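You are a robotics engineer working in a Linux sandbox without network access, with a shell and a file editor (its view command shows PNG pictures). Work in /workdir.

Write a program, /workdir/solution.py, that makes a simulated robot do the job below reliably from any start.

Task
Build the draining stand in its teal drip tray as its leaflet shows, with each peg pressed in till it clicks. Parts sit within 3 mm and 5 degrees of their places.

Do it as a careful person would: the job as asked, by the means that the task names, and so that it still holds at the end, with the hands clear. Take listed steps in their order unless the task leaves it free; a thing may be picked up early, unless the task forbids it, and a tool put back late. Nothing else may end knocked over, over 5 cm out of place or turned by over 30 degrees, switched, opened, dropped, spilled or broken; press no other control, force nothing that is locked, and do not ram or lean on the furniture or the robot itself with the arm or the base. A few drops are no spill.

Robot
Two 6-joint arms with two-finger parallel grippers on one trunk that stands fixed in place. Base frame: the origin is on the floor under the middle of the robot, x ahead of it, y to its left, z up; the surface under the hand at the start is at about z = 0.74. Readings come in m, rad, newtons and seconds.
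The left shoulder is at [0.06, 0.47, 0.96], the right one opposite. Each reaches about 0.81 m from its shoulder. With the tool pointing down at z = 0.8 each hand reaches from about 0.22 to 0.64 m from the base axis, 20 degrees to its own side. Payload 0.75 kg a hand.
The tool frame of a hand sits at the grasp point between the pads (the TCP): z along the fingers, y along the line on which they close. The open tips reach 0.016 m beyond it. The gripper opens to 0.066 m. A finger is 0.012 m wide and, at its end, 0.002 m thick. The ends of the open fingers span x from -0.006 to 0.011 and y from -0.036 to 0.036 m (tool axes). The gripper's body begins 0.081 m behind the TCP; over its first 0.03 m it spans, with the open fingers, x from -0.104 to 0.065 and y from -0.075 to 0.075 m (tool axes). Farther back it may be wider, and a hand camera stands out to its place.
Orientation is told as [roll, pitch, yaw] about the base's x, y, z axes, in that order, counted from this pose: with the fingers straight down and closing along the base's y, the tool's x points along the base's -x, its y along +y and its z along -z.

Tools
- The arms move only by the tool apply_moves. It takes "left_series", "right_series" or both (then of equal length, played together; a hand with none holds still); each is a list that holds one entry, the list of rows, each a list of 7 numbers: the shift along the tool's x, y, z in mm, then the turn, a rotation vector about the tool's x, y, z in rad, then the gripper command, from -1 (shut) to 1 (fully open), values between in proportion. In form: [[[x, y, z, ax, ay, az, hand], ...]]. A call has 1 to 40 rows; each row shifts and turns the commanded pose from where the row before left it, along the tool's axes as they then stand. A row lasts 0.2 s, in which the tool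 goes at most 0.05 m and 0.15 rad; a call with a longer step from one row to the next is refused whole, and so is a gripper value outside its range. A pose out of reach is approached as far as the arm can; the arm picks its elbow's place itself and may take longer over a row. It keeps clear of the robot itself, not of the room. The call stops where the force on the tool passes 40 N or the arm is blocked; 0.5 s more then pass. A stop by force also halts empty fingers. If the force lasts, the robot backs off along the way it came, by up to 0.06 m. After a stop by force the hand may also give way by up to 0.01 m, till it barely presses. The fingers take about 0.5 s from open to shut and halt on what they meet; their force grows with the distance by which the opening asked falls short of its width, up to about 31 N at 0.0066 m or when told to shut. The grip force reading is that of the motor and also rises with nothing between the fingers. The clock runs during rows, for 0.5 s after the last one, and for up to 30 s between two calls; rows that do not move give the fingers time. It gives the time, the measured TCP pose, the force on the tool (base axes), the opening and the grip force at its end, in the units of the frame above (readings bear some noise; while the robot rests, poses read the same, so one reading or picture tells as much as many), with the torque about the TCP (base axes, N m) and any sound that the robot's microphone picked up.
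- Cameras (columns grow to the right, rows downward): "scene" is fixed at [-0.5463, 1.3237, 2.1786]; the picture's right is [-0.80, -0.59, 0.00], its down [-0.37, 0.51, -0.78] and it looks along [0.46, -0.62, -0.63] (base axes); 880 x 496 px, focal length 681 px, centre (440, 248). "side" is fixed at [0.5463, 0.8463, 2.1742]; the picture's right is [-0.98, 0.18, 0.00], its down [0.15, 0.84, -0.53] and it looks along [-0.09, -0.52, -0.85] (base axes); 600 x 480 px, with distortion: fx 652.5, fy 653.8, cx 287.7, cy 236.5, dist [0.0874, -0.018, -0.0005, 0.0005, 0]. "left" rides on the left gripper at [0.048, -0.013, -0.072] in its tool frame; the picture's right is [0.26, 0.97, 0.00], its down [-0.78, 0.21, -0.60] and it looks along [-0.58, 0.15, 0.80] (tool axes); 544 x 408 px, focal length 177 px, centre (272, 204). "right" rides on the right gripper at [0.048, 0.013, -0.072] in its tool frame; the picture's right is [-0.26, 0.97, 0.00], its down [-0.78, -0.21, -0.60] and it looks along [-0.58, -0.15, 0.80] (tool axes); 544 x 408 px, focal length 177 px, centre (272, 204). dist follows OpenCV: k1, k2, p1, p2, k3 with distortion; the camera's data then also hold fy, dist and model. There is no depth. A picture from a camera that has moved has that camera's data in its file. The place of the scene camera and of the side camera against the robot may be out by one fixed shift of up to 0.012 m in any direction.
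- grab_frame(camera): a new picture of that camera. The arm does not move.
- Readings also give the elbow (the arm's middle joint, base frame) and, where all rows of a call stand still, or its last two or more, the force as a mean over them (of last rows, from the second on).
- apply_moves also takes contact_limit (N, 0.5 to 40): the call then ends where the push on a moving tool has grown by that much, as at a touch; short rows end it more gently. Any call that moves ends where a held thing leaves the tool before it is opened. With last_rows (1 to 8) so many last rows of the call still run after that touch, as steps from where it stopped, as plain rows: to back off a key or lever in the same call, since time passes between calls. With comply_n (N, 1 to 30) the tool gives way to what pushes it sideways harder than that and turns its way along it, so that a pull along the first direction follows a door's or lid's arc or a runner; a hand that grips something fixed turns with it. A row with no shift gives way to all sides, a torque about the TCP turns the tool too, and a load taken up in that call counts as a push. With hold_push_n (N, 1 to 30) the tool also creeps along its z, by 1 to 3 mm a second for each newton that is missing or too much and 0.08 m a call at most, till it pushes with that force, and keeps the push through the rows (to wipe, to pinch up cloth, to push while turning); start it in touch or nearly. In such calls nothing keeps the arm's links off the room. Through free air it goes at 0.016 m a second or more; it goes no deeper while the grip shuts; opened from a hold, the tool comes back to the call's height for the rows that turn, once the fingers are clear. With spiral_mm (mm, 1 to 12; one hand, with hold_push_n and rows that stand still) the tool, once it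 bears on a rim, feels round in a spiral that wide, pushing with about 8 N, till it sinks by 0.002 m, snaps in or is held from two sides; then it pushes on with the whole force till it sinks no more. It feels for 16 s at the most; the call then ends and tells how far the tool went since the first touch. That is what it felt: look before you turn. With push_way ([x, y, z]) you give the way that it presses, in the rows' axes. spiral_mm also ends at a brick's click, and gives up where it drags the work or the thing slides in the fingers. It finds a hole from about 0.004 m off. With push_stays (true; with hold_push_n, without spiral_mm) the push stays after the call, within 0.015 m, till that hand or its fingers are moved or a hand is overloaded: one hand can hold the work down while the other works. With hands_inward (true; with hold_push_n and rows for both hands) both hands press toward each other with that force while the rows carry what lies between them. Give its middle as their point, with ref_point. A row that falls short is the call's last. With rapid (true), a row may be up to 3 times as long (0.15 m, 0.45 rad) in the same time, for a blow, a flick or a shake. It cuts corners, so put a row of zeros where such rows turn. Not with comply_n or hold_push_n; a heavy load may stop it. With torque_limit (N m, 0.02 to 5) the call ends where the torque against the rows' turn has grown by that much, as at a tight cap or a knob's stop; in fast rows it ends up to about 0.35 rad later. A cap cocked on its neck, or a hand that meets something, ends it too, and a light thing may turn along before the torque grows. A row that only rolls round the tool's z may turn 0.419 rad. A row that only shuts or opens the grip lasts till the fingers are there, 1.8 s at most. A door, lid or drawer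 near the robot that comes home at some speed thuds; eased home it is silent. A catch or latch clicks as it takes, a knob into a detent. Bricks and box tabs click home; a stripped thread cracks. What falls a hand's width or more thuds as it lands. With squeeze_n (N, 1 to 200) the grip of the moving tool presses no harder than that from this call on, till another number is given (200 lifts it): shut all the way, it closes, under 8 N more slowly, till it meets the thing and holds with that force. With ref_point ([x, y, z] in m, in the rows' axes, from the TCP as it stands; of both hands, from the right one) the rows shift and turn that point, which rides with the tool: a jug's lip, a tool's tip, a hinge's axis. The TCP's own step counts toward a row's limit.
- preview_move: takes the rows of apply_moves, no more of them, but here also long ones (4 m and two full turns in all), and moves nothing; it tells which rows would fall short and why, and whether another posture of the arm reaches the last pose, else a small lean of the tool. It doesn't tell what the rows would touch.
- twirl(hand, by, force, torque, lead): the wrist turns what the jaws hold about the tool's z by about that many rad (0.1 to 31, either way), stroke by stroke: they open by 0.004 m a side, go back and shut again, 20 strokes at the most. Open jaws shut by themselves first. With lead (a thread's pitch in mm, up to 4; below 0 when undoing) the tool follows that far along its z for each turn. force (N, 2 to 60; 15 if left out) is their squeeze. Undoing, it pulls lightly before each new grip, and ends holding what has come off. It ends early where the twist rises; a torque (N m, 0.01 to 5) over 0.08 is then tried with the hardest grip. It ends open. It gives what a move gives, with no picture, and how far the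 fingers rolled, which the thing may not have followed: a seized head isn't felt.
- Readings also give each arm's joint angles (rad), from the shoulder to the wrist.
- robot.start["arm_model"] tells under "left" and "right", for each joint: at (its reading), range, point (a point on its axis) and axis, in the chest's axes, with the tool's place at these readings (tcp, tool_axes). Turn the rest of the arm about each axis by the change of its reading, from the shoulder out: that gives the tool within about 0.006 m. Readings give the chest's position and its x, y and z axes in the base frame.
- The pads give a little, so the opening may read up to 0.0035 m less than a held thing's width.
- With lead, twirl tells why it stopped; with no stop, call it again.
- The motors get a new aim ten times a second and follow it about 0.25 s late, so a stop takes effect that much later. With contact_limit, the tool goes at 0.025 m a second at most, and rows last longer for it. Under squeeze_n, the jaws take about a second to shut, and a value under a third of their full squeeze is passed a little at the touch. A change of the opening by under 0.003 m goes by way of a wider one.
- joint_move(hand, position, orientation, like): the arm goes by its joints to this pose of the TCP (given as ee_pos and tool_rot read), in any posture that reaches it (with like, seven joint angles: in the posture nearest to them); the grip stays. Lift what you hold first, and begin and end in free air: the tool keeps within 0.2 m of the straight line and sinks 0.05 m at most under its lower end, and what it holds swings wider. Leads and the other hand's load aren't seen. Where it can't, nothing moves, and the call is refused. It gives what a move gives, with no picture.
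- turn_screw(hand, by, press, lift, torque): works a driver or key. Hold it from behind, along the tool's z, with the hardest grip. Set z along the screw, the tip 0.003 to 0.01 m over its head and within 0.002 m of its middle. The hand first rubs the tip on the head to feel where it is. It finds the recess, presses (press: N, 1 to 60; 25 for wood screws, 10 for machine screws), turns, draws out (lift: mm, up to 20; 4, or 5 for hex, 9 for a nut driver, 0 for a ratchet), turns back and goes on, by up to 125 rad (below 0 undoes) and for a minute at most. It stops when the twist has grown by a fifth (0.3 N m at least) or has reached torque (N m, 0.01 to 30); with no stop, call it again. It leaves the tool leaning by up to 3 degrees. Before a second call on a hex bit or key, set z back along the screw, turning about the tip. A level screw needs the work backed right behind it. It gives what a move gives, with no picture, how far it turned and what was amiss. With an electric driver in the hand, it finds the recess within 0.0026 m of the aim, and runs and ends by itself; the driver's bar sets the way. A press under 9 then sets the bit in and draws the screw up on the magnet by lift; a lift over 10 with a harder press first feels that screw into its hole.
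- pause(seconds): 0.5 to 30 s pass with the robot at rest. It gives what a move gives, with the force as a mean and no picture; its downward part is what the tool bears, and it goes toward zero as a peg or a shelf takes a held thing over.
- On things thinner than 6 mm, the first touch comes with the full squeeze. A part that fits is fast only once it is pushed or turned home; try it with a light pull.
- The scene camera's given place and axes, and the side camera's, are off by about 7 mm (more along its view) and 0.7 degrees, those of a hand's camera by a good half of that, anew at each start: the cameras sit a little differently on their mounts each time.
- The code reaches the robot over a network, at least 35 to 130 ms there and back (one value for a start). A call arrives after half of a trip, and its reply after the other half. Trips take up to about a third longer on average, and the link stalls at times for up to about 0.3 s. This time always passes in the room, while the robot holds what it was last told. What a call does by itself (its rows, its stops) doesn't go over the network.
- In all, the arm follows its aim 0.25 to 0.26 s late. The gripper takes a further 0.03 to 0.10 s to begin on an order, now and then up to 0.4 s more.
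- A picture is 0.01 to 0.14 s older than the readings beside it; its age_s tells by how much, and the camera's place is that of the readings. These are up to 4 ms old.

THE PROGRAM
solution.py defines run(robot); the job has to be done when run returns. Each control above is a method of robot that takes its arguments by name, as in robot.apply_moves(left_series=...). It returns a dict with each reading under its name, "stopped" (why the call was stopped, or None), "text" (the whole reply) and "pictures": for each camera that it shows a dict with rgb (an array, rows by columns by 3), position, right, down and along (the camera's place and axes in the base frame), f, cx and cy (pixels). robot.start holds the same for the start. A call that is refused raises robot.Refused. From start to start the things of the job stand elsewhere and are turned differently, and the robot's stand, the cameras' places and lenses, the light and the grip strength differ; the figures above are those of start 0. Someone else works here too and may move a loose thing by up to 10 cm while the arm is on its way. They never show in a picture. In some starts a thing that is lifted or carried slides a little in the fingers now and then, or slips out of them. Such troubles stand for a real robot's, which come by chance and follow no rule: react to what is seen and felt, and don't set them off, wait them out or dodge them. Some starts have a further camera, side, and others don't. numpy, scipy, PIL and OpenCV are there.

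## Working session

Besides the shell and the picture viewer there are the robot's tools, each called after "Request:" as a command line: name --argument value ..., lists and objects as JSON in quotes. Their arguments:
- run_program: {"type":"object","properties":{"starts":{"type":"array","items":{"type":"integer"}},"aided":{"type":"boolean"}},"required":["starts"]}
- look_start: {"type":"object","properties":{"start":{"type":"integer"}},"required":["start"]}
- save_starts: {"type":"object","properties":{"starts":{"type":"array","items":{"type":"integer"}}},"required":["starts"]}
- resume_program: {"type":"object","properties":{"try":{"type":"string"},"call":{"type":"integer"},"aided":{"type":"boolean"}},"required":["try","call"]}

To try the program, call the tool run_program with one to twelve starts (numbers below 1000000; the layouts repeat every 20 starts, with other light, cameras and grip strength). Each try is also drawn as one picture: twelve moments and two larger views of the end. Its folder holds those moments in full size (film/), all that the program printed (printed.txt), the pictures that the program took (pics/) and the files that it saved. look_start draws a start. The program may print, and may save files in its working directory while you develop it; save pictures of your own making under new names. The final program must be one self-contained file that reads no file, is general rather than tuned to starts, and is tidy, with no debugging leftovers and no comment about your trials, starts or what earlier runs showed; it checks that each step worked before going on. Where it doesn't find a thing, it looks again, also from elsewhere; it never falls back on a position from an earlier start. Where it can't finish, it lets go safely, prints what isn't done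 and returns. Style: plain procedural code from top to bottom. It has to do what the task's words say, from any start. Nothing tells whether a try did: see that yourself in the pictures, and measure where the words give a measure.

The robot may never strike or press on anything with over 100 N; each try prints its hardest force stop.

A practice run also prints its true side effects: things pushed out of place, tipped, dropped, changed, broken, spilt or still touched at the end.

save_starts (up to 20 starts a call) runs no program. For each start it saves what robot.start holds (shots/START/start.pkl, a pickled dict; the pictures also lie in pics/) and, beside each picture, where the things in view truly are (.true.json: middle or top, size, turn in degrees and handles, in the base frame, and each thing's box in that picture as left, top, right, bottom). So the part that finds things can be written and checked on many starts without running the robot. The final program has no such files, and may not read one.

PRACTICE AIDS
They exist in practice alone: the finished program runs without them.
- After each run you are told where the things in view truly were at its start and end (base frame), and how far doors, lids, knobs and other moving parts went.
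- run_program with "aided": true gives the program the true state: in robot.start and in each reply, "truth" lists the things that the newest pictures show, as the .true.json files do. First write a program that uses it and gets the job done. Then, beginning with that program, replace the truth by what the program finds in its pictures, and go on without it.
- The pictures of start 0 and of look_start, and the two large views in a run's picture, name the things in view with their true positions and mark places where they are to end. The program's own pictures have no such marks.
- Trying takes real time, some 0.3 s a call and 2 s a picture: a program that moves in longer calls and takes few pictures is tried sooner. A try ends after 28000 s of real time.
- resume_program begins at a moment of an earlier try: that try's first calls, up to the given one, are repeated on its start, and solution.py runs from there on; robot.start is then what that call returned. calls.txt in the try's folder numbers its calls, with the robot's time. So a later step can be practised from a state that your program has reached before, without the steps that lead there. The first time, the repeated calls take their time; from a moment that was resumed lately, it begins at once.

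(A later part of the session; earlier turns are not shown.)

```bash
cd /workdir && cat src/p5_parts.py src/p65_stand.py src/p6_looking.py
```

```text
# ---------------------------------------------------------------- finding parts

CELL = 0.002
PLAN = np.mgrid[0.12:0.86:CELL, -0.56:0.66:CELL].T
HALF_TURN = np.radians(np.arange(0, 180, 2))
LYING = (0.012, 0.008, 0.008, 0.2, 0.08, 0.05)
SUNK = {'holder': (0.006, 0.006, 0.001, 0.003, 0.003, 0.001), 'hole': (0.001, 0.001, 0.0015, 0.06, 0.06, 0.001)}


def level_points(height):
    return np.dstack([PLAN, np.full(PLAN.shape[:2], height)]).astype(np.float32)


def plan_view(views, height, layer=lambda view: view['image']):
    """A layer of the pictures as seen from above at one height, blended. What is hardly seen fades to the mean."""
    points, total, weights = level_points(height), 0, 0
    for view in views:
        pixels, rays = project(view, points), view['pose'][:3, 3].astype(np.float32) - points
        weight = (sample(view['free'], pixels) > 2) * rays[..., 2] ** 2 * 0.01 / (rays ** 2).sum(2) ** 2.5
        total, weights = total + np.atleast_3d(sample(layer(view), pixels)) * weight[..., None], weights + weight
    return ((total + 0.02 * total.sum((0, 1)) / weights.sum()) / (weights[..., None] + 0.02)).astype(np.float32)


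def search_plan(image, yaws, rate):
    """For each cell, the best rating over all headings, and that heading. rate is handed a function
    that gives the image's means over a box at (u, v) of some length and width, in the turned axes."""
    rows, columns = image.shape[:2]
    best, best_yaw = np.full((rows, columns), -np.inf), np.zeros((rows, columns))
    for yaw in yaws:
        c, s = abs(np.cos(yaw)), abs(np.sin(yaw))
        extent = (int(columns * c + rows * s), int(columns * s + rows * c))
        warp = cv2.getRotationMatrix2D((columns / 2, rows / 2), np.degrees(yaw), 1)
        warp[:, 2] += (np.array(extent) - (columns, rows)) / 2
        turned = cv2.warpAffine(image, warp, extent, borderMode=cv2.BORDER_REPLICATE)

        def mean(u, v, length, width):
            box = tuple(2 * int(side / CELL / 2) + 1 for side in (length, width))
            return np.roll(cv2.blur(turned, box), (-round(v / CELL), -round(u / CELL)), (0, 1))

        rating = cv2.warpAffine(rate(mean), warp, (columns, rows), flags=cv2.INTER_LINEAR | cv2.WARP_INVERSE_MAP)
        best_yaw[rating > best] = yaw
        best = np.maximum(best, rating)
    return best, best_yaw


def peaks(rating, yaws, least, length, width, count):
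    """The best cells as (rating, x, y, heading), each ruling out a strip around itself."""
    rating, found = rating.copy(), []
    while len(found) < count and rating.max() > least:
        cell = np.unravel_index(rating.argmax(), rating.shape)
        found.append((rating[cell], *PLAN[cell], yaws[cell]))
        local = np.abs((PLAN - PLAN[cell]) @ spin(2, yaws[cell])[:2, :2])
        rating[(local[..., 0] < length / 2) & (local[..., 1] < width / 2)] = -np.inf
    return found


def find_leaflet(views):
    """The leaflet, by the line where its white foot meets the table; or None."""
    image = plan_view(views, TABLE + 0.002)
    white = np.clip(4 * (image.min(2) / (image.max(2) + 0.15) - 0.42), 0, 1) * (image.min(2) > 0.35)

    def rate(mean):
        beside = mean(0.012, 0.235, 0.014, 0.03) + mean(0.012, -0.235, 0.014, 0.03)
        return mean(0.009, 0, 0.012, 0.41) - mean(-0.009, 0, 0.012, 0.41) - 0.15 * beside

    rating, yaws = search_plan(white.astype(np.float32), np.radians(np.arange(-50, 51)), rate)
    rating[(PLAN[..., 0] < 0.4) | (np.abs(PLAN[..., 1]) > 0.4)] = 0
    for rated, x, y, yaw in peaks(rating, yaws, 0.35, 1, 1, 1):
        return dict(kind='leaflet', pose=flat_pose(x, y, TABLE, yaw) @ pose(turn=spin(1, 0.46)), met=rated)
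    return None


def best_views(thing, views, count):
    points = carry(thing['pose'], np.linspace(*SHAPES[thing['kind']]['bounds'], 7))
    worth = [np.mean((sample(view['free'], project(view, points)) > 4) / size(points - view['pose'][:3, 3]) ** 2)
             for view in views]
    return [views[i] for i in np.argsort(worth)[::-1][:count] if worth[i] > 0]


def overlaps(thing, others):
    points = carry(thing['pose'], load_balls(thing['kind'], np.eye(4))[:, :3])
    return any((box_gaps(other, points) < 0.001).sum() > 3 for other in others if other['kind'] not in ('tray', 'holder'))


def merit(found):
    """The share of a fit's edges that are met, less if few of them are in view."""
    return found['met'] * found['marks'] / (found['marks'] + 200 * SHAPES[found['kind']]['radius'])


def choose(guesses, wanted, others, least):
    """The set of guesses that fits best, of the kinds wanted and not where something else is."""
    guesses = [guess for guess in sorted(guesses, key=merit, reverse=True)
               if merit(guess) > least and guess['kind'] in wanted and not overlaps(guess, others)
               and load_balls(guess['kind'], guess['pose'])[:, 2].min() > TABLE + 0.004]
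    sets = []
    for kinds in permutations(sorted({guess['kind'] for guess in guesses})):
        chosen = []
        for guess in sorted(guesses, key=lambda guess: kinds.index(guess['kind'])):
            if sum(each['kind'] == guess['kind'] for each in chosen) < wanted.count(guess['kind']) and not overlaps(guess, chosen):
                chosen.append(guess)
        sets.append(chosen)
    return max(sets, key=lambda chosen: sum((merit(each) - 0.4) * SHAPES[each['kind']]['radius'] for each in chosen))


def fit_standing(peg, views, others):
    """Fits a peg that stands upright in the holder, or in a hole, where it may lean to any side."""
    leans = [(0, 0, 0)] + list(0.09 * spin(2, np.arange(6) * np.pi / 3)[..., 0]) * (peg['sunk'] == 'hole')
    guesses = [dict(peg, pose=pose(peg['pose'][:3, 3], rotation(lean))) for lean in leans]
    return max((fit(guess, views, SUNK[peg['sunk']], (6, 4, 2, 2), others) for guess in guesses),
               key=lambda found: merit(found) - 0.5 * size(found['pose'][:2, 2]))


def find_standing_pegs(views, wanted, others, holes):
    """Pegs stand in one of the given holes, or in the holder, where they show as spots that no picture sees blue."""
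    def blue(view):
        return (view['image'][..., 2] > 0.85 * view['image'][..., 0]).astype(np.float32) * (1 - view['teal'])

    share = (plan_view(views, PEG_FOOT + 0.022, blue) + plan_view(views, PEG_FOOT + 0.032, blue))[..., 0] / 2
    around = np.min([np.roll(cv2.blur(share, (5, 5)), shift, (0, 1))
                     for shift in ((9, 0), (-9, 0), (0, 9), (0, -9))], 0)
    rating = 0.5 * around + 0.5 * cv2.blur(share, (19, 19)) - 2.5 * cv2.blur(share, (3, 3))
    spots = [pose((x, y, PEG_FOOT)) for _, x, y, _ in peaks(rating, np.zeros(rating.shape), 0.1, 0.04, 0.04, 14)]
    guesses = [dict(kind=kind, pose=foot, sunk=sunk) for sunk, feet in (('holder', spots), ('hole', holes))
               for foot in feet for kind in PEGS]
    guesses = [fit_standing(guess, best_views(guess, views, 10), others) for guess in guesses if not overlaps(guess, others)]
    return choose([guess for guess in guesses if guess['marks'] > 70], wanted, others, 0.55)


def spread_of(thing, spread):
    """A spread given along and across a part's length, put in the order of its own axes."""
    return np.array(spread)[[2, 1, 0, 5, 4, 3]] if thing['kind'] in PEGS else np.array(spread)


def resting_poses(kind, axis):
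    """The ways in which a part may lie along the x of a pose, with its middle at that pose's origin."""
    if kind in PEGS:
        return axis @ pose(turn=spin(1, np.array([-1, 1]) * np.pi / 2)) @ pose((0, 0, -(PEGS[kind] + TENON) / 2))
    return axis @ pose(turn=spin(0, np.arange(4) * np.pi / 2))


def fit_lying(kinds, axis, views, others):
    """Fits of all the ways to lie about an axis; if none is good, also where the best one fits along its length."""
    def fit_all(axis):
        ways = [dict(kind=kind, pose=T) for kind in kinds for T in resting_poses(kind, axis)]
        near = best_views(ways[0], views, 6)
        fits = [fit(way, near, spread_of(way, LYING), (6, 4, 2, 2), others) for way in ways]
        best = int(np.argmax([merit(found) for found in fits]))
        return fits, fits[best], fits[best]['pose'] @ inverse(ways[best]['pose']) @ axis, near

    fits, best, axis, near = fit_all(axis)
    if 0.4 < merit(best) < 0.78:
        slides = SHAPES[best['kind']]['radius'] * np.linspace(-0.9, 0.9, 25)[:, None] * axis[:3, 0]
        merits = [merit(fit(dict(best, pose=shifted(best['pose'], slide)), near, spread_of(best, LYING), (3,), others))
                  for slide in slides]
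        fits += fit_all(shifted(axis, slides[np.argmax(merits)]))[0]
    return fits


def bright_strips(views, length, tops):
    """The axes of strips of bright wood with darker borders, in plan views at some heights."""
    def rate(mean):
        halves = [(u, mean(u, 0, length / 2 - 0.004, 0.016)) for u in (-length / 4, length / 4)]
        sides = sum(np.tanh(5 * (inside - mean(u, v, length / 2, 0.004))) for u, inside in halves for v in (-0.016, 0.016))
        ends = sum(np.tanh(5 * (mean(u - 0.006 * np.sign(u), 0, 0.004, 0.016) - mean(u + 0.006 * np.sign(u), 0, 0.004, 0.016)))
                   for u in (-length / 2, length / 2))
        return (sides + 0.7 * ends) / 5.4

    images = [plan_view(views, TABLE + top) for top in tops]
    ratings, yaws = np.swapaxes([search_plan(np.log(image[..., 0] + 0.05), HALF_TURN, rate) for image in images], 0, 1)
    ratings *= np.array([cv2.blur(image[..., 0] - 1.15 * image[..., 2], (3, 3)) > 0.05 for image in images])
    level = ratings.argmax(0)
    strips = peaks(ratings.max(0), np.take_along_axis(yaws, level[None], 0)[0], 0.3, 1.2 * length, 0.03, 40)
    return [flat_pose(x, y, TABLE + tops[level.flat[size(PLAN - (x, y)).argmin()]] - 0.012, yaw) for _, x, y, yaw in strips]


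def strange_edges(view, things):
    """Where the picture shows wood among edges that belong to no known thing: the cosine and sine of their doubled
    direction, blurred so that a rod's two flanks add up."""
    strange, eye = (view['free'] > 4).astype(np.uint8), view['pose'][:3, 3]
    for thing in things:
        if thing['kind'] in ('tray', *BARS, *PEGS):
            for x, y in project(view, carry(thing['pose'], outline(thing, eye)[0][:, :3])).astype(int).tolist():
                cv2.circle(strange, (x, y), 3, 0, -1)
    red, blue = view['image'][..., 0], view['image'][..., 2]
    down, right = np.gradient(np.log(red + 0.05))
    doubled = np.dstack([right ** 2 - down ** 2, 2 * right * down]) * (strange / (right ** 2 + down ** 2 + 0.04 ** 2))[..., None]
    return (cv2.GaussianBlur(doubled, (0, 0), 4) * (red > 1.25 * blue)[..., None]).astype(np.float32)


def rod_axes(views, length, things):
    """Lines at any slope on which the strange edges of several pictures agree."""
    grid = np.vstack([level_points(TABLE + height)[::2, ::2] for height in np.arange(0.006, 0.075, 0.004)])
    planes = np.zeros(grid.shape + (3,), np.float32)
    for view in views:
        cosine, sine = np.moveaxis(sample(strange_edges(view, things), project(view, grid)), 2, 0)
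        angle, rays = np.arctan2(sine, cosine) / 2, grid - view['pose'][:3, 3]
        normals = unit(np.cross(rays, np.dstack([-np.sin(angle), np.cos(angle)]) @ view['pose'][:3, :2].T))
        planes += (np.hypot(cosine, sine) * (size(rays) < 0.4))[..., None, None] * normals[..., None] * normals[..., None, :]
    strong = np.trace(planes, axis1=2, axis2=3) > 0.3
    points, (values, vectors) = grid[strong], np.linalg.eigh(planes[strong])
    ratings, axes = np.sqrt(values[:, 2] * np.maximum(values[:, 1], 0)) - 2 * values[:, 0], []
    for thing in things:
        ratings[box_gaps(thing, points) < 0.002] = 0
    while len(axes) < 40 and ratings.max(initial=0) > 0.1:
        best = ratings.argmax()
        along = vectors[best, :, 0]
        ahead, aside = (points - points[best]) @ along, size(np.cross(points - points[best], along))
        weights = np.maximum(ratings, 0) ** 2 * (aside < 0.006) * (np.abs(ahead) < length) * (np.abs(vectors[:, :, 0] @ along) > 0.95)
        turn = spin(2, np.arctan2(along[1], along[0])) @ spin(1, -np.arcsin(along[2]))
        axes.append(pose(points[best] + along * np.average(ahead, weights=weights), turn))
        note('   rod', ratings[best], axes[-1][:3, 3] * 1000, along * 10)
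        ratings[(aside < 0.014) & (np.abs(ahead) < length / 2)] = 0
    return axes


def find_lying(views, wanted, others):
    """Parts of the wanted kinds that lie about."""
    lengths = {kind: PEGS[kind] - TENON if kind in PEGS else BARS[kind]['length'] for kind in wanted}
    tops = (0.020, 0.027, 0.035) if len(wanted) > 2 else (0.020, 0.027, 0.035, 0.045, 0.055)
    guesses = []
    for length in sorted(set(lengths.values()), reverse=True):
        kinds, tried = [kind for kind in lengths if lengths[kind] == length], 0
        for axis in rod_axes(views, length, others) if kinds[0] in PEGS else bright_strips(views, length, tops):
            sure = [guess for guess in guesses if merit(guess) > 0.78]
            if tried < 8 + 12 * (kinds[0] in PEGS) and not overlaps(dict(kind=kinds[0], pose=resting_poses(kinds[0], axis)[0]), others + sure):
                guesses += fit_lying(kinds, axis, views, others)
                tried += 1
    return choose(guesses, wanted, others, 0.64)


# ---------------------------------------------------------------- the stand

def stand_slots():
    """The places in the leaflet's order, each with its pose in the tray's axes and the slots that it rests on."""
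    slots = [dict(kind='bearer', seat=flat_pose(x, 0, TRAY_FLOOR + 0.014, np.pi / 2), on=()) for x in POCKETS]
    slots += [dict(kind=kind, seat=pose((0, y, TRAY_FLOOR + 0.026)), on=(0, 1))
              for kind, y in zip(('plate rail', 'plate rail', 'cup rail'), LANES)]
    for kind, rail in (('long peg', 4), ('short peg', 3), ('short peg', 2)):
        slots += [dict(kind=kind, seat=shifted(slots[rail]['seat'], (x, 0, 0.0122 - TENON)), on=(rail,), hole=hole)
                  for hole, x in enumerate(BARS[slots[rail]['kind']]['holes'])]
    return slots


SLOTS = stand_slots()
ENTRY = {'bearer': 0.008, 'plate rail': 0.015, 'cup rail': 0.015, 'long peg': TENON, 'short peg': TENON}
AT_BOTTOM = 0.0025
IN_HOLE = 0.0075
ON_RIM = 0.011


def placed():
    return {thing['slot']: thing for thing in WORLD['things'] if 'slot' in thing}


def seated_bars():
    return [part for part in placed().values() if part['kind'] in BARS and not part.get('unchecked')]


def unfinished():
    """The slots that are empty, or hold a bar not yet seen seated or a peg that has not clicked."""
    done = [part['slot'] for part in seated_bars() + [part for part in placed().values() if part.get('clicked')]]
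    return [slot for slot in range(len(SLOTS)) if slot not in done]


def free_slots(kind):
    return [slot for slot in range(len(SLOTS)) if SLOTS[slot]['kind'] == kind and slot not in placed()]


def slot_pose(slot):
    return WORLD['tray']['pose'] @ SLOTS[slot]['seat']


def set_tray(T):
    WORLD['tray']['pose'] = flat_pose(*T[:2, 3], TABLE, heading(T))
    for part in placed().values():
        part['pose'] = WORLD['tray']['pose'] @ part['seat']


def settle(part, slot):
    if part['kind'] in PEGS:
        level = np.clip((part['pose'] - slot_pose(slot))[2, 3], 0, 0.006)
        tip = slot_pose(slot)[:3, 3] + level * UP
        part.update(sunk='hole', pose=slot_pose(slot) if part.get('clicked') else pose(tip, part['pose'][:3, :3]))
    part.update(slot=slot, seat=inverse(WORLD['tray']['pose']) @ part['pose'])


def nearest_like(part, target):
    ways = target @ like_turns(part['kind'], 360)
    return ways[np.argmax(np.einsum('kij,ij->k', ways[:, :3, :3], part['pose'][:3, :3]))]


def misfit(part, target):
    """How far the part's corners are from where they belong, at most."""
    return size(corners(part) - corners(dict(part, pose=nearest_like(part, target)))).max()


def hole_under(peg):
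    """The free slot in whose hole the peg's tip stands, if any."""
    for slot in free_slots(peg['kind']):
        off = carry(inverse(slot_pose(slot)), peg['pose'][:3, 3])
        if size(off[:2]) < 0.005 and abs(off[2]) < IN_HOLE and peg['pose'][2, 2] > 0.95:
            return slot
    return None


def hole_cost(peg, slot):
    """How unlikely the peg is to click in this hole. The pegs fit a rail's holes in the order in which they
    stand in the holder, counted from either end of the rail; holes that gave no click are put back."""
    rail, = SLOTS[slot]['on']
    last = len(BARS[SLOTS[rail]['kind']]['holes']) - 1
    pairs = [(other['number'] % 4, SLOTS[at]['hole']) for at, other in [*placed().items(), (slot, peg)]
             if SLOTS[at]['on'] == (rail,)]
    in_order = all(number == hole for number, hole in pairs) or all(number == last - hole for number, hole in pairs)
    return peg['tried'].count(slot) + 1.5 * (not in_order) + 0.3 * (rail != (3, 2, 4)[peg['number'] // 4 % 3])


def targets_for(part):
    """The poses of the slots that the part may go to next."""
    costs = {slot: hole_cost(part, slot) if part['kind'] in PEGS else 0 for slot in free_slots(part['kind'])}
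    return {slot: slot_pose(slot) for slot, cost in costs.items() if cost == min(costs.values())}


# ---------------------------------------------------------------- looking around

def look(arm):
    picture = listen(WORLD['robot'].grab_frame(camera=arm['hand']))['pictures'][arm['hand']]
    return make_view(picture, arm)


def viewpoints(arm, points, lowest, count=400):
    """Clear postures with the hand somewhere over the points."""
    chance, tries = WORLD['chance'], 30 * count
    places = chance.uniform([*(points.min(0)[:2] - 0.12), lowest], [*(points.max(0)[:2] + 0.12), lowest + 0.16], (tries, 3))
    turns = rotation(chance.normal(0, (0.35, 0.35, 0), (tries, 3))) @ spin(2, chance.uniform(-np.pi, np.pi, tries))
    q = joints_for(arm, pose(places, turns @ DOWN))
    q = q[(room(q) > 0.08) & (np.abs(q[:, 3]) < 1.4) & (places[:, 0] > 0.17) & (np.abs(places[:, 1] - 0.05) < 0.52)]
    return q[:2 * count][clearance(arm, q[:2 * count]) > 0.035][:count]


def sight_quality(arm, q, points):
    """How well the hand's camera sees each point from each posture: near, steep and past the fingers."""
    eyes = tool_pose(arm, q) @ eye_in_tool(arm)
    free = cv2.erode(np.pad(~finger_mask(arm, 12), 1).astype(np.float32), np.ones((15, 15)))[1:-1, 1:-1]
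    rays = eyes[:, None, :3, 3] - points
    shown = sample(free, project(dict(arm['lens'], pose=eyes), points))
    return shown * np.maximum(unit(rays)[..., 2], 0) * (0.22 / np.maximum(size(rays), 0.19)) ** 2


def visit(arm, postures):
    """Takes a picture from each of the postures that can be reached, nearest first."""
    postures = list(postures)
    while postures:
        goal = postures.pop(int(np.argmin([size((q - arm['q']) * (2, 2, 1, 1, 1, 0.7)) for q in postures])))
        if find_route(arm, goal) is not None:
            travel(arm, goal)
            yield look(arm)


def survey(arm, points, count, lowest=0.86):
    """Pictures that together show the points well."""
    q = viewpoints(arm, points, lowest)
    if len(q) == 0:
        return []
    quality, seen, chosen = sight_quality(arm, q, points), np.zeros(len(points)), []
    for _ in range(min(count, len(q))):
        gain = -np.exp(-(seen + quality)).sum(1)
        gain[chosen] = -np.inf
        chosen.append(int(gain.argmax()))
        seen += quality[chosen[-1]]
    return list(visit(arm, q[chosen]))


def table_points(x, y):
    grid = np.mgrid[x[0]:x[1]:0.03, y[0]:y[1]:0.03].reshape(2, -1).T
    return np.c_[grid, np.full(len(grid), TABLE + 0.02)]


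def park(arm):
    """Takes the hand up and to its own side."""
    side = np.sign(arm['shoulder'][1])
    goal = joints_for(arm, pose((0.29, 0.44 * side, 1.02), DOWN))
    if np.abs(goal - arm['q']).max() > 0.1:
        travel(arm, goal)


def telling_postures(arm, tray, count):
    """Postures from which sightings of the tray tell most about the arm's errors."""
    rim = carry(tray['pose'], SHAPES['tray']['edges'][::6, :3])
    q = viewpoints(arm, rim, 0.87, 1500)
    quality = sight_quality(arm, q, rim)
    worth = quality.mean(1) * (quality > 0).mean(1) ** 3
    best = np.argsort(-worth)[:len(q) // 4]
    effects = np.array([error_effect(arm, each, arm['errors'], tray['pose'][:3, 3])[1] for each in q[best]])
    effects = np.concatenate([effects, np.tile(-np.eye(6)[:, (0, 1, 5)], (len(best), 1, 1))], 2)
    effects *= np.sqrt(worth[best, None, None]) / np.array([0.0005] * 3 + [0.002] * 3)[:, None]
    gains, known, chosen = np.swapaxes(effects, 1, 2) @ effects, np.diag(np.r_[ERROR_SPREAD, 1, 1, 1] ** -2.0), []
    for _ in range(count):
        merit = np.linalg.slogdet(known + gains)[1]
        merit[chosen] = -np.inf
        chosen.append(int(merit.argmax()))
        known = known + gains[chosen[-1]]
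    return q[best[chosen]]


def calibrate(tray):
    """Measures both arms' errors on the tray and returns the pictures taken since it last moved."""
    sightings = []
    for arm in ARMS.values():
        park(partner(arm))
        for count in (5, 7, 5, 5):
            for view in visit(arm, telling_postures(arm, tray, count)):
                sighting = sight_tray(view, tray)
                sightings += [sighting] if sighting else []
            if not sightings:
                continue
            result = solve_errors(sightings, 0)
            if (result['misses'] > 6).sum() > 1:
                result = min((solve_errors(sightings, at) for at in range(len(sightings))), key=lambda r: r['cost'])
            tray['pose'] = result['tray']
            for each, errors in zip(ARMS.values(), result['errors']):
                each['errors'] = errors
            if sum(s['view']['arm'] is arm and miss < 6 for s, miss in zip(sightings, result['misses'])) >= 10:
                break
        else:
            raise Trouble('the %s arm could not measure itself on the tray' % arm['hand'])
    views = [sighting['view'] for sighting in sightings[result['moved_at']:]]
    for view in views:
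        place_view(view)
    note('calibration', result['moved_at'], result['misses'], result['errors'] * 1000, tray['pose'][:2, 3] * 1000, np.degrees(heading(tray['pose'])))
    return views
```

```bash
cd /workdir && cat src/p7_grips.py
```

```text
# ---------------------------------------------------------------- choosing grips

PAD = np.array([0.0025, 0, 0.008])
SPARE = 0.012
GRIP = np.dtype([('pose', float, (4, 4)), ('width', float), ('cost', float)])


def tip_reach(lean):
    """How far the fingertips reach below the middle of the pads when the hand leans."""
    return 0.008 * np.cos(lean) + 0.0065 * abs(np.sin(lean))


def bar_grips(length, height, notches, holes, **_):
    offsets = np.arange(-0.08, 0.081, 0.02) if holes else (-0.081, -0.031, 0.031, 0.081)
    for face in range(4):
        half, width = (WIDTH / 2, height) if face % 2 else (height / 2, WIDTH)
        tips = 0.020 if holes and face % 2 == 0 else 0.016
        for offset in offsets:
            for lean in np.radians(np.arange(-40, 41, 10)):
                at_pads = pose((offset, 0, half - tips + tip_reach(lean)), spin(1, lean) @ DOWN)
                yield pose(turn=spin(0, face * np.pi / 2)) @ at_pads, width, (offset / 0.09) ** 2 + (lean / 0.9) ** 2


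def peg_grips(length):
    for depth in np.arange(0.012, length - TENON - 0.008, 0.012):
        for lean in np.radians([0, -10, -20, -30, -45, -60, -90, 10, 60, 90]):
            aside = np.sign(lean) * (tip_reach(np.pi / 2 - abs(lean)) - 0.0045) * (abs(lean) > 0.7)
            at_pads = pose((aside, 0, length - depth), spin(1, lean) @ DOWN)
            yield at_pads, 2 * PEG_RADIUS, ((depth - 0.030) / 0.04) ** 2 + ((lean + 0.4) / 0.8) ** 2 + 0.5 * (lean > 0)


def all_grips(kind):
    """The ways to hold a part: the tool's pose in the part's axes, the width gripped and a cost."""
    grips = np.array(list(bar_grips(**BARS[kind]) if kind in BARS else peg_grips(PEGS[kind])), GRIP)
    grips['pose'] = grips['pose'] @ pose(-PAD)
    gaps = box_gaps(dict(kind=kind, pose=np.eye(4)), carry(grips['pose'], PALM[:, :3])) - PALM[:, 3]
    return grips[gaps.min(1) > 0.006]


def fingertip(turn):
    """The point of the shut fingers that is lowest when the tool is turned so."""
    return pose((0.0025 - 0.0055 * np.clip(turn[2, 0] / 0.14, -1, 1), 0, 0.016))


def peg_presses(length):
    for lean in np.radians([0, -10, -20, -30, -45, 10, 20, 30]):
        turn = spin(1, lean) @ DOWN
        yield pose((0, 0, length), turn) @ inverse(fingertip(turn)), 0.0, (lean / 0.5) ** 2


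GRIPS = {kind: all_grips(kind) for kind in (*BARS, *PEGS)}
PRESSES = {kind: np.array(list(peg_presses(length)), GRIP) for kind, length in PEGS.items()}


def like_turns(kind, count=24):
    """The turns that leave a part looking the same."""
    return pose(turn=spin(2, np.linspace(0, 2 * np.pi, count if kind in PEGS else 2, endpoint=False)))


def poor_sight(arm, tools, peg, others):
    """For each pose of the tool, a cost if the camera would see this peg along its rail, or its tip behind another peg."""
    eyes, shares = (tools @ eye_in_tool(arm))[:, None, :3, 3], np.linspace(0.2, 0.9, 8)[:, None]
    line = eyes * shares + carry(peg['pose'], TENON * UP) * (1 - shares)
    along = unit((eyes[:, 0] - peg['pose'][:3, 3])[:, :2]) @ WORLD['tray']['pose'][:2, 0]
    return 0.5 * along ** 8 + 1.2 * (sum(box_gaps(other, line).min(1) < 0.008 for other in others if other['kind'] in PEGS) > 0)


def rate_rest(arm, thing, grips, others):
    """For each grip on a thing at rest, the cost and the tool's pose, in the best of the like turns."""
    tools = thing['pose'] @ like_turns(thing['kind'])[:, None] @ grips['pose']
    q = joints_for(arm, tools)
    ease = np.minimum(room(q), room(joints_for(arm, shifted(tools, RISE * UP))) + 0.03)
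    gaps = np.zeros(ease.shape)
    for width in set(grips['width']):
        test = (ease > 0.02) & (grips['width'] == width) & (tools[..., 2, 2] < -0.4)
        if test.any():
            gaps[test] = np.min([room_gaps(shifted(tools[test], rise * UP), hand_balls(width + SPARE), others)
                                 for rise in (0, RISE / 3, RISE)], 0)
    costs = grips['cost'] + np.exp(-np.abs(ease) / 0.1) + 0.1 * q[..., 3] ** 2 + 2 * np.exp(-np.abs(gaps) / 0.003)
    costs += np.exp((0.6 - q[..., 2]) / 0.25) + WORLD['chance'].uniform(0, 0.5 * WORLD['setbacks'], costs.shape)
    costs[gaps < 0.0005] = np.inf
    if thing['kind'] in PEGS and thing['pose'][2, 3] > PEG_FOOT + 0.015:
        costs[gaps > 0] += poor_sight(arm, tools[gaps > 0], thing, others)
    best = costs.argmin(0), np.arange(len(grips))
    return costs[best], tools[best]


def meeting_poses(kind):
    """Poses of a part in the free air between the two shoulders."""
    chance = np.random.default_rng(0)
    middles = chance.uniform((0.30, -0.08, 0.92), (0.44, 0.08, 1.0), (4000, 3))
    turns = Rotation.from_quat(chance.normal(size=(4000, 4))).as_matrix()
    poses = pose(middles, turns) @ pose(-np.mean(SHAPES[kind]['bounds'], 0))
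    poses = poses[np.abs(turns[:, 2, 0]) < (0.4 if kind in BARS else 1)][:1200]
    return poses[room_gaps(poses, load_balls(kind, np.eye(4)), WORLD['things']) >= AMPLE]


def rate_handover(giver, kind, given, taken):
    """For each pair of grips, the cost of a handover, the part's pose for it and the taker's grip on it."""
    meetings = meeting_poses(kind)
    taken = (like_turns(kind, 4)[:, None] @ taken['pose']).reshape(-1, 4, 4), len(taken)
    eases = []
    for arm, grips in ((giver, given['pose']), (partner(giver), taken[0])):
        tools = meetings @ grips[:, None]
        q = joints_for(arm, tools)
        ease = np.minimum(np.minimum(room(q), 0.35), 0.5 * (-0.3 - tools[..., 2, 2])) - 0.04 * q[..., 3] ** 2
        eases.append(ease.astype(np.float32))
    balls = hand_balls(0.034, FINGER_BALLS)
    centres = carry(taken[0], balls[:, :3])
    costs, where = [], []
    for grip, ease in zip(given['pose'], eases[0]):
        both = np.minimum(ease, eases[1])
        gaps = ball_gaps(centres, balls[:, 3], carry(grip, balls[:, :3]), balls[:, 3])
        cost = 1 + np.exp(-np.abs(both.max(1)) / 0.1) + 2 * np.exp(-np.abs(gaps) / 0.015)
        costs.append(np.where((both.max(1) > 0.05) & (gaps > 0.008), cost, np.inf))
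        where.append(both.argmax(1))
    costs, where = np.array(costs), np.array(where)
    best = costs.reshape(len(given), -1, taken[1]).argmin(1) * taken[1] + np.arange(taken[1])
    return np.take_along_axis(costs, best, 1), meetings[np.take_along_axis(where, best, 1)], taken[0][best]


def cheapest(costs, count):
    order = np.argsort(costs)[:count]
    return order[np.isfinite(costs[order])]


def blocked(part, target):
    """Whether some loose part lies where this one is to be set down."""
    line = np.vstack([load_balls(part['kind'], shifted(target, rise * UP))[:, :3] for rise in (0, 0.025)])
    return any(box_gaps(other, line).min() < 0.011 for other in things_but(part) if other['kind'] in GRIPS and 'slot' not in other)


def rate_onward(arm, part, grips, target, handovers):
    """For each grip, the least cost of bringing the part to the target, and the handover to begin with, if any."""
    costs = rate_rest(arm, dict(part, pose=target), grips, things_but(part))[0] + (np.inf if blocked(part, target) else 0)
    firsts = [None] * len(grips)
    if handovers and len(grips):
        next_grips = GRIPS[part['kind']]
        onward = rate_onward(partner(arm), part, next_grips, target, handovers - 1)[0]
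        best = cheapest(onward, 40)
        if len(best):
            ways, meetings, taken = rate_handover(arm, part['kind'], grips, next_grips[best])
            ways += onward[best]
            for i, j in enumerate(ways.argmin(1)):
                if ways[i, j] < costs[i]:
                    costs[i], firsts[i] = ways[i, j], (meetings[i, j], taken[i, j], next_grips['width'][best[j]])
    return costs, firsts


def plan_pick(parts):
    """The cheapest pick, as part, arm, the tool's pose and the width gripped. A peg's grip should also serve
    for the other holes that it may have to try."""
    for handovers in range(3):
        plans = [(np.inf,)]
        for part in parts:
            grips = GRIPS[part['kind']]
            for arm in ARMS.values():
                costs, tools = rate_rest(arm, part, grips, things_but(part))
                best = cheapest(costs, 40)
                if len(best):
                    onward = np.array([rate_onward(arm, part, grips[best], target, handovers)[0]
                                       for target in targets_for(part).values()])
                    total = costs[best] + onward.min(0)
                    fallback = np.minimum(onward, 6).max(0) * (part['kind'] in PEGS)
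                    i = np.argmin(total + fallback)
                    plans.append((total[i], part, arm, tools[best[i]], grips['width'][best[i]]))
        cost, *plan = min(plans, key=lambda plan: plan[0])
        if cost < (2.5, np.inf, np.inf)[handovers]:
            note('PLAN', plan[0]['kind'], plan[0].get('number'), plan[1]['hand'], 'cost', cost, 'handovers', handovers)
            return plan
    raise Trouble('no hand can bring a %s to its place' % parts[0]['kind'])
```

```bash
cd /workdir && cat src/p8_handling.py
```

```text
# ---------------------------------------------------------------- watching parts

BAR_IN_HAND = (0.002, 0.0007, 0.002, 0.015, 0.022, 0.008)
PEG_IN_HAND = (0.0001, 0.0007, 0.001, 0.004, 0.04, 0.006)
SLIDES = np.array([(x, 0, z, 0, turn, 0) for x in range(-3, 4) for z in range(-4, 5) for turn in range(-4, 5)])
ON_TABLE = (0.006, 0.006, 0.002, 0.004, 0.004, 0.03)
AT_REST = (0.005, 0.005, 0.002, 0.008, 0.012, 0.02)
IN_PLACE = (0.001, 0.001, 0.0005, 0.002, 0.002, 0.006)


def see_stand(views):
    """Measures anew where the tray stands, together with the bars in it."""
    found = fit(WORLD['tray'], views, ON_TABLE, (6, 4, 2, 2), WORLD['things'], seated_bars())
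    note('stand', found['met'], found['marks'], difference(WORLD['tray']['pose'], found['pose']) * 1000)
    if found['marks'] < 12:
        return WORLD['tray']['pose']
    if found['met'] < 0.45:
        WORLD['tray']['doubted'] = True
        raise Trouble('the tray is not where it was')
    set_tray(found['pose'])
    return found['pose']


def see_slot(slot, view):
    """Where this picture shows a slot to be, going by the tray and by the bars that the slot rests on."""
    tray = see_stand([view])
    target, shifts = tray @ SLOTS[slot]['seat'], []
    for below in SLOTS[slot]['on']:
        bar = placed()[below]
        found = fit(dict(bar, pose=tray @ bar['seat']), [view], IN_PLACE, (3, 2, 2), things_but(bar))
        contact = carry(target, (POCKETS[below] if bar['kind'] == 'bearer' else 0, 0, 0))
        shifts.append(carry(found['pose'] @ inverse(nearest_like(bar, tray @ SLOTS[below]['seat'])), contact) - contact)
    if shifts:
        note('supports', *np.array(shifts) * 1000)
        skew = (shifts[-1] - shifts[0]) @ target[:3, 1] / (POCKETS[1] - POCKETS[0])
        target = shifted(target @ pose(turn=spin(2, skew)), np.mean(shifts, 0))
    return target


def fit_resting(part, views, others):
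    if part.get('sunk'):
        return fit_standing(part, views, others)
    centre = pose(carry(inverse(part['pose']), middle(part)))
    return fit(part, views, spread_about(centre, spread_of(part, AT_REST)), (6, 4, 2, 2), others)


def see_part(part, views):
    """Measures anew where a part is. One that is not seen is lost, unless a hand holds it; there it may have swung."""
    holders, others = [arm for arm in ARMS.values() if arm['load'] is part], things_but(part)
    poses = [part['pose']] + [tool_pose(arm) @ pose(PAD, spin(1, turn)) @ pose(-PAD) @ arm['hold']
                              for arm in holders for turn in (-0.14, -0.07, 0.07, 0.14)]
    found = max((fit_resting(dict(part, pose=T), views, others) for T in poses), key=merit)
    last = fit_resting(dict(part, pose=found['pose']), views[-1:], others) if len(views) > 1 else found
    if last['marks'] >= 20 and last['met'] > found['met'] + 0.25:
        found = last
    note('part', found['met'], found['marks'], last['met'], difference(part['pose'], found['pose']) * 1000)
    if found['met'] < 0.5 or found['marks'] < 8 or last['met'] < 0.4 and last['marks'] >= 20:
        if not holders:
            lose(part)
        raise Trouble('the %s is not where it was' % part['kind'])
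    part['pose'] = found['pose']
    for arm in holders:
        arm['hold'] = inverse(tool_pose(arm)) @ part['pose']


def see_load(arm, view, sunk=None):
    """Measures how the held part sits in the fingers, where it may have slid or swung."""
    load, tool = arm['load'], tool_pose(arm, view['q'])
    is_peg = load['kind'] in PEGS
    along = arm['hold'][:3, 2 if is_peg else 0]
    between_pads = pose(PAD, spin(1, np.arctan2(along[0], along[2])))
    pads, fits = tool @ between_pads, []
    distances = np.abs(SLIDES) @ (3 if is_peg else 1, 0, 1, 0, 1, 0)
    for far, enough in enumerate((0.8, 0.62, 0.55, 0.5, 0.4)):
        for step in SLIDES[distances == far] * (0.004, 0, 0.004, 0, 0.07, 0):
            guess = dict(load, pose=moved(pads, step) @ inverse(between_pads) @ arm['hold'], sunk=sunk)
            spread = spread_about(inverse(guess['pose']) @ pads, PEG_IN_HAND if is_peg else BAR_IN_HAND)
            found = fit(guess, [view], spread, (4, 2, 2) if is_peg else (6, 3, 2), things_but(load))
            fits.append((found['met'] * min(1, found['marks'] / 15) - 0.03 * far, found))
        rating, found = max(fits, key=lambda each: each[0])
        if rating > enough:
            note('load', far, found['met'], found['marks'], difference(arm['hold'], inverse(tool) @ found['pose']) * 1000)
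            arm['hold'], load['pose'] = inverse(tool) @ found['pose'], found['pose']
            return
    raise Trouble('the %s is not seen in the hand' % load['kind'])


# ---------------------------------------------------------------- picking and handing over

def squared(part, hold):
    """The hold once the pads have drawn the part to their middle and lie flat on it."""
    if part['kind'] in PEGS:
        across = unit(np.cross(hold[:3, 2], np.cross((0, 1, 0), hold[:3, 2])))
    else:
        across = max(hold[:3, :3].T, key=lambda axis: abs(axis[1]))
    hold = pose(PAD, rotation(np.cross(across, (0, np.sign(across[1]), 0)))) @ pose(-PAD) @ hold
    return shifted(hold, (0, -hold[1, 3], 0))


def close_on(arm, part, width):
    set_grip(arm, 0)
    note('closed', arm['opening'] * 1000, 'of', width * 1000)
    if not width - 0.005 < arm['opening'] < width + 0.003:
        set_grip(arm, width + SPARE)
        raise Trouble('the fingers missed the ' + part['kind'])
    arm.update(load=part, hold=squared(part, inverse(tool_pose(arm)) @ part['pose']), width=width)
    WORLD['click'] = False


def let_go(arm):
    arm['load'] = None
    set_grip(arm, arm['width'] + 0.008)


def close_in(arm, part, grip, way):
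    """Brings the open fingers round a part in stages, and looks at it before and after each."""
    views = [look(arm)]
    see_part(part, views)
    for distance in (0.026, 0):
        glide(arm, shifted(part['pose'] @ grip, distance * way))
        views.append(look(arm))
        see_part(part, views)
    note('miss', difference(part['pose'] @ grip, tool_pose(arm)) * 1000)
    if size((part['pose'] @ grip - tool_pose(arm))[:3, 3]) > 0.008:
        raise Trouble('the fingers did not get round the ' + part['kind'])
    return views


def check_ends(peg, views):
    """Makes sure which end of a fallen peg is its tip."""
    turned = peg['pose'] @ pose((0, 0, PEGS[peg['kind']] + TENON), spin(1, np.pi))
    as_known, other_way = (fit_resting(dict(peg, pose=T), views, things_but(peg)) for T in (peg['pose'], turned))
    if merit(other_way) > merit(as_known):
        peg['pose'] = other_way['pose']
        raise Trouble('the %s lies the other way round' % peg['kind'])


def pick(part, arm, tool, width):
    park(partner(arm))
    set_grip(arm, width + SPARE)
    travel(arm, joints_for(arm, shifted(tool, RISE * UP)))
    views = close_in(arm, part, inverse(part['pose']) @ tool, UP)
    if part['kind'] in PEGS and not part['sunk']:
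        check_ends(part, views)
    slot = hole_under(part) if part.get('sunk') == 'hole' else None
    close_on(arm, part, width)
    part.update(home=part.get('home', part['pose']), sunk=None)
    if slot is None or draw_out(arm, slot):
        glide(arm, shifted(tool_pose(arm), RISE * UP))
        see_load(arm, look(arm))


def hand_over(giver, meeting, grip, width):
    taker, part = partner(giver), giver['load']
    park(taker)
    set_grip(taker, width + SPARE)
    travel(giver, joints_for(giver, meeting @ inverse(giver['hold'])))
    see_load(giver, look(giver))
    back = -(part['pose'] @ grip)[:3, 2]
    travel(taker, joints_for(taker, shifted(part['pose'] @ grip, RISE * back)))
    close_in(taker, part, grip, back)
    close_on(taker, part, width)
    let_go(giver)
    glide(giver, moved(tool_pose(giver), (0, 0, -RISE, 0, 0, 0)))
    park(giver)
    see_load(taker, look(taker))


def bring(arm, targets):
    """Carries the held part to a place over the handiest of the targets, by way of the other hand if need be.
    Tells which arm then holds it, and the target's key."""
    part = arm['load']
    for handovers in (1, 2, 1, 0):
        grip = np.array([(inverse(arm['hold']), arm['width'], 0)], GRIP)
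        ways = {key: rate_onward(arm, part, grip, target, handovers) for key, target in targets.items()}
        key = min(ways, key=lambda key: ways[key][0][0])
        (cost,), (first,) = ways[key]
        note('BRING', key, arm['hand'], 'cost', cost, 'handover' if first else 'direct')
        if first:
            hand_over(arm, *first)
            arm = partner(arm)
        elif np.isfinite(cost):
            tool = rate_rest(arm, dict(part, pose=targets[key]), grip, things_but(part))[1][0]
            park(partner(arm))
            travel(arm, joints_for(arm, shifted(tool, RISE * UP)))
            return arm, key
    raise Trouble('the %s cannot be brought to its place' % part['kind'])


# ---------------------------------------------------------------- setting parts in

SWINGS = (0.002, 0.002, 0.003, 0.003, 0.004)


def align(arm, slot, sunk=None):
    """Looks at the held part and at its slot, and tells the pose that the part has to reach."""
    view = look(arm)
    see_load(arm, view, sunk)
    return nearest_like(arm['load'], see_slot(slot, view))


def land(arm, slot, target, swing):
    """Brings the held part just over its slot, looks again, and lowers it with a wiggle till it bears on something."""
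    part = arm['load']
    for _ in range(3):
        glide(arm, shifted(target, (ENTRY[part['kind']] + 0.008) * UP) @ inverse(arm['hold']))
        target = align(arm, slot)
        if size(part['pose'][:2, 2]) < 0.05 and size((part['pose'] - target)[:2, 3]) < 0.005:
            break
    lower(arm, target, arm['hold'], (swing, swing, 0 if part['kind'] in PEGS else 6 * swing))


def release(arm, slot):
    ease_off(arm)
    settle(arm['load'], slot)
    let_go(arm)
    glide(arm, shifted(tool_pose(arm), RISE * UP))


def place_bar(arm, slot):
    """Lowers the held bar into its slot, anew if it seems to have landed on an edge, and lets go."""
    bar, target = arm['load'], align(arm, slot)
    for tries, swing in enumerate(SWINGS):
        land(arm, slot, target, swing)
        target = align(arm, slot)
        note('HEIGHT', difference(target, bar['pose']) * 1000, 'F', bearing(arm))
        if (bar['pose'] - target)[2, 3] < AT_BOTTOM + 0.001 * tries:
            bar['unchecked'] = True
            return release(arm, slot)
        ease_off(arm)
    raise Trouble('the %s does not go into its place' % bar['kind'])


def check_bar(bar, views):
    """Keeps a bar that was set down as placed only if the pictures show it seated."""
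    target = nearest_like(bar, see_stand(views) @ SLOTS[bar['slot']]['seat'])
    slot, bar['unchecked'] = bar.pop('slot'), False
    found = max((fit_resting(dict(bar, pose=T), views, things_but(bar)) for T in (target, bar['pose'])), key=merit)
    note('SEATED', slot, misfit(found, target) * 1000, difference(target, found['pose']) * 1000, found['met'], found['marks'])
    if found['met'] < 0.5:
        lose(bar)
        raise Trouble('the %s is not seen in its place' % bar['kind'])
    bar['pose'] = found['pose']
    if misfit(bar, target) > 0.0045:
        raise Trouble('the %s is not seated' % bar['kind'])
    bar['pose'] = flat_pose(*bar['pose'][:2, 3], slot_pose(slot)[2, 3], heading(bar['pose']))
    settle(bar, slot)


def draw_out(arm, slot):
    """Lifts the held peg a little and tells whether it comes free. If its rail comes along, the peg sticks in its
    hole: it is put back and let go."""
    peg, rail, start = arm['load'], placed()[SLOTS[slot]['on'][0]], tool_pose(arm)
    hole = pose(carry(inverse(rail['pose']), slot_pose(slot)[:3, 3]))
    glide(arm, shifted(start, 0.009 * UP))
    view, rise = look(arm), (tool_pose(arm) - start)[2, 3]
    stays = fit(rail, [view], IN_PLACE, (4, 2, 2), things_but(rail))
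    hanging = [dict(rail, pose=moved(rail['pose'] @ hole, (0, 0, rise, 0, slope, 0)) @ inverse(hole)) for slope in (-0.04, 0, 0.04)]
    hangs = max((fit(guess, [view], spread_about(hole, (0.001, 0.001, 0.001, 0.02, 0.03, 0.01)), (4, 2, 2), things_but(rail))
                 for guess in hanging), key=lambda found: found['met'])
    lifted = (hangs['pose'] @ hole - stays['pose'] @ hole)[2, 3]
    note('DRAW', 'rise', rise * 1000, 'stays', stays['met'], stays['marks'], 'hangs', hangs['met'], hangs['marks'], lifted * 1000)
    if hangs['met'] < stays['met'] + 0.15 or lifted < rise / 2:
        return True
    lower(arm, start @ arm['hold'], arm['hold'], (0.001, 0.001, 0))
    peg['clicked'] = WORLD['click'] or peg['tried'].count(slot) > 1
    release(arm, slot)
    return False


def sighted_level(arm, slot):
    """How high the held peg's tip stands over the bottom of its hole, endless if it is beside the hole,
    and the pose that it has down there."""
    target = align(arm, slot, 'hole')
    off = (arm['load']['pose'] - target)[:3, 3]
    note('HEIGHT', off * 1000, 'tilt', arm['load']['pose'][:2, 2] * 1000, 'F', bearing(arm), 'click', WORLD['click'])
    return off[2] if size(off[:2]) < 0.011 and off[2] > -0.007 else np.inf, target


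def place_peg(arm, slot):
    """Sets the held peg into a hole and presses it, anew if it lands on the rim. It is let go if it clicks or sticks
    halfway, and drawn out again if it has dropped to the bottom without a click."""
    peg, target = arm['load'], align(arm, slot)
    for swing in SWINGS:
        WORLD['click'] = False
        land(arm, slot, target, swing)
        ease_off(arm)
        level, target = sighted_level(arm, slot)
        if level < ON_RIM and not WORLD['click']:
            gripped = carry(inverse(arm['hold']), PAD)[2] * UP
            felt = press(arm, carry(arm['hold'], gripped), carry(target, gripped), 19 if level > AT_BOTTOM else 13)
            if not WORLD['click']:
                level, target = sighted_level(arm, slot)
                level = max(level, felt)
        note('PEG', peg['number'], 'slot', slot, 'level', level * 1000, 'click', WORLD['click'])
        if WORLD['click'] or AT_BOTTOM < level < IN_HOLE:
            peg['clicked'] = WORLD['click']
            return release(arm, slot)
        if level <= AT_BOTTOM:
            peg['tried'].append(slot)
            if draw_out(arm, slot):
                glide(arm, shifted(tool_pose(arm), RISE * UP))
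            return
        glide(arm, shifted(tool_pose(arm), max(0.02 + (target - peg['pose'])[2, 3], 0.008) * UP))
    raise Trouble('the %s does not go into its hole' % peg['kind'])


def press_home(peg):
    """Presses with the fingertips on the head of a peg that stands in a hole. One that lies at the bottom without
    a click, or has withstood three presses, is left to be picked up again."""
    slot, length, ways = peg['slot'], PEGS[peg['kind']], []
    for arm in ARMS.values():
        costs, tools = rate_rest(arm, dict(peg, pose=slot_pose(slot)), PRESSES[peg['kind']], things_but(peg))
        costs += 0.3 * np.abs(joints_for(arm, tools) - arm['q']).sum(1)
        ways.append((costs.min(), arm, tools[costs.argmin()]))
    cost, arm, tool = min(ways, key=lambda way: way[0])
    if not np.isfinite(cost):
        raise Trouble('no hand can press on the ' + peg['kind'])
    park(partner(arm))
    set_grip(arm, 0.03)
    travel(arm, joints_for(arm, shifted(tool, 0.025 * UP)))
    view, tip = look(arm), fingertip(tool)
    home = carry(see_slot(slot, view), length * UP)
    see_part(peg, [view])
    head = pose((*carry(peg['pose'], length * UP)[:2], home[2]), tool[:3, :3])
    set_grip(arm, 0.003)
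    glide(arm, shifted(head, 0.012 * UP) @ inverse(tip))
    WORLD['click'] = False
    level = lower(arm, head, tip, (0, 0, 0))
    peg['presses'] = peg.get('presses', 0) + 1
    hardest = min(19 + 6 * peg['presses'], 34) if level > AT_BOTTOM else 19
    after = press(arm, tip[:3, 3], home, hardest)
    note('PRESSED', peg['number'], 'slot', slot, 'level', level * 1000, after * 1000, 'click', WORLD['click'])
    peg['clicked'] = WORLD['click']
    settle(peg, slot)
    if not peg['clicked'] and after < -AT_BOTTOM:
        lose(peg)
    elif not peg['clicked'] and (after < AT_BOTTOM or peg['presses'] % 3 == 0):
        peg['pose'][2, 3] = slot_pose(slot)[2, 3] + max(after, 0)
        peg['tried'].append(peg.pop('slot'))
    glide(arm, shifted(tool_pose(arm), 0.03 * UP))
```

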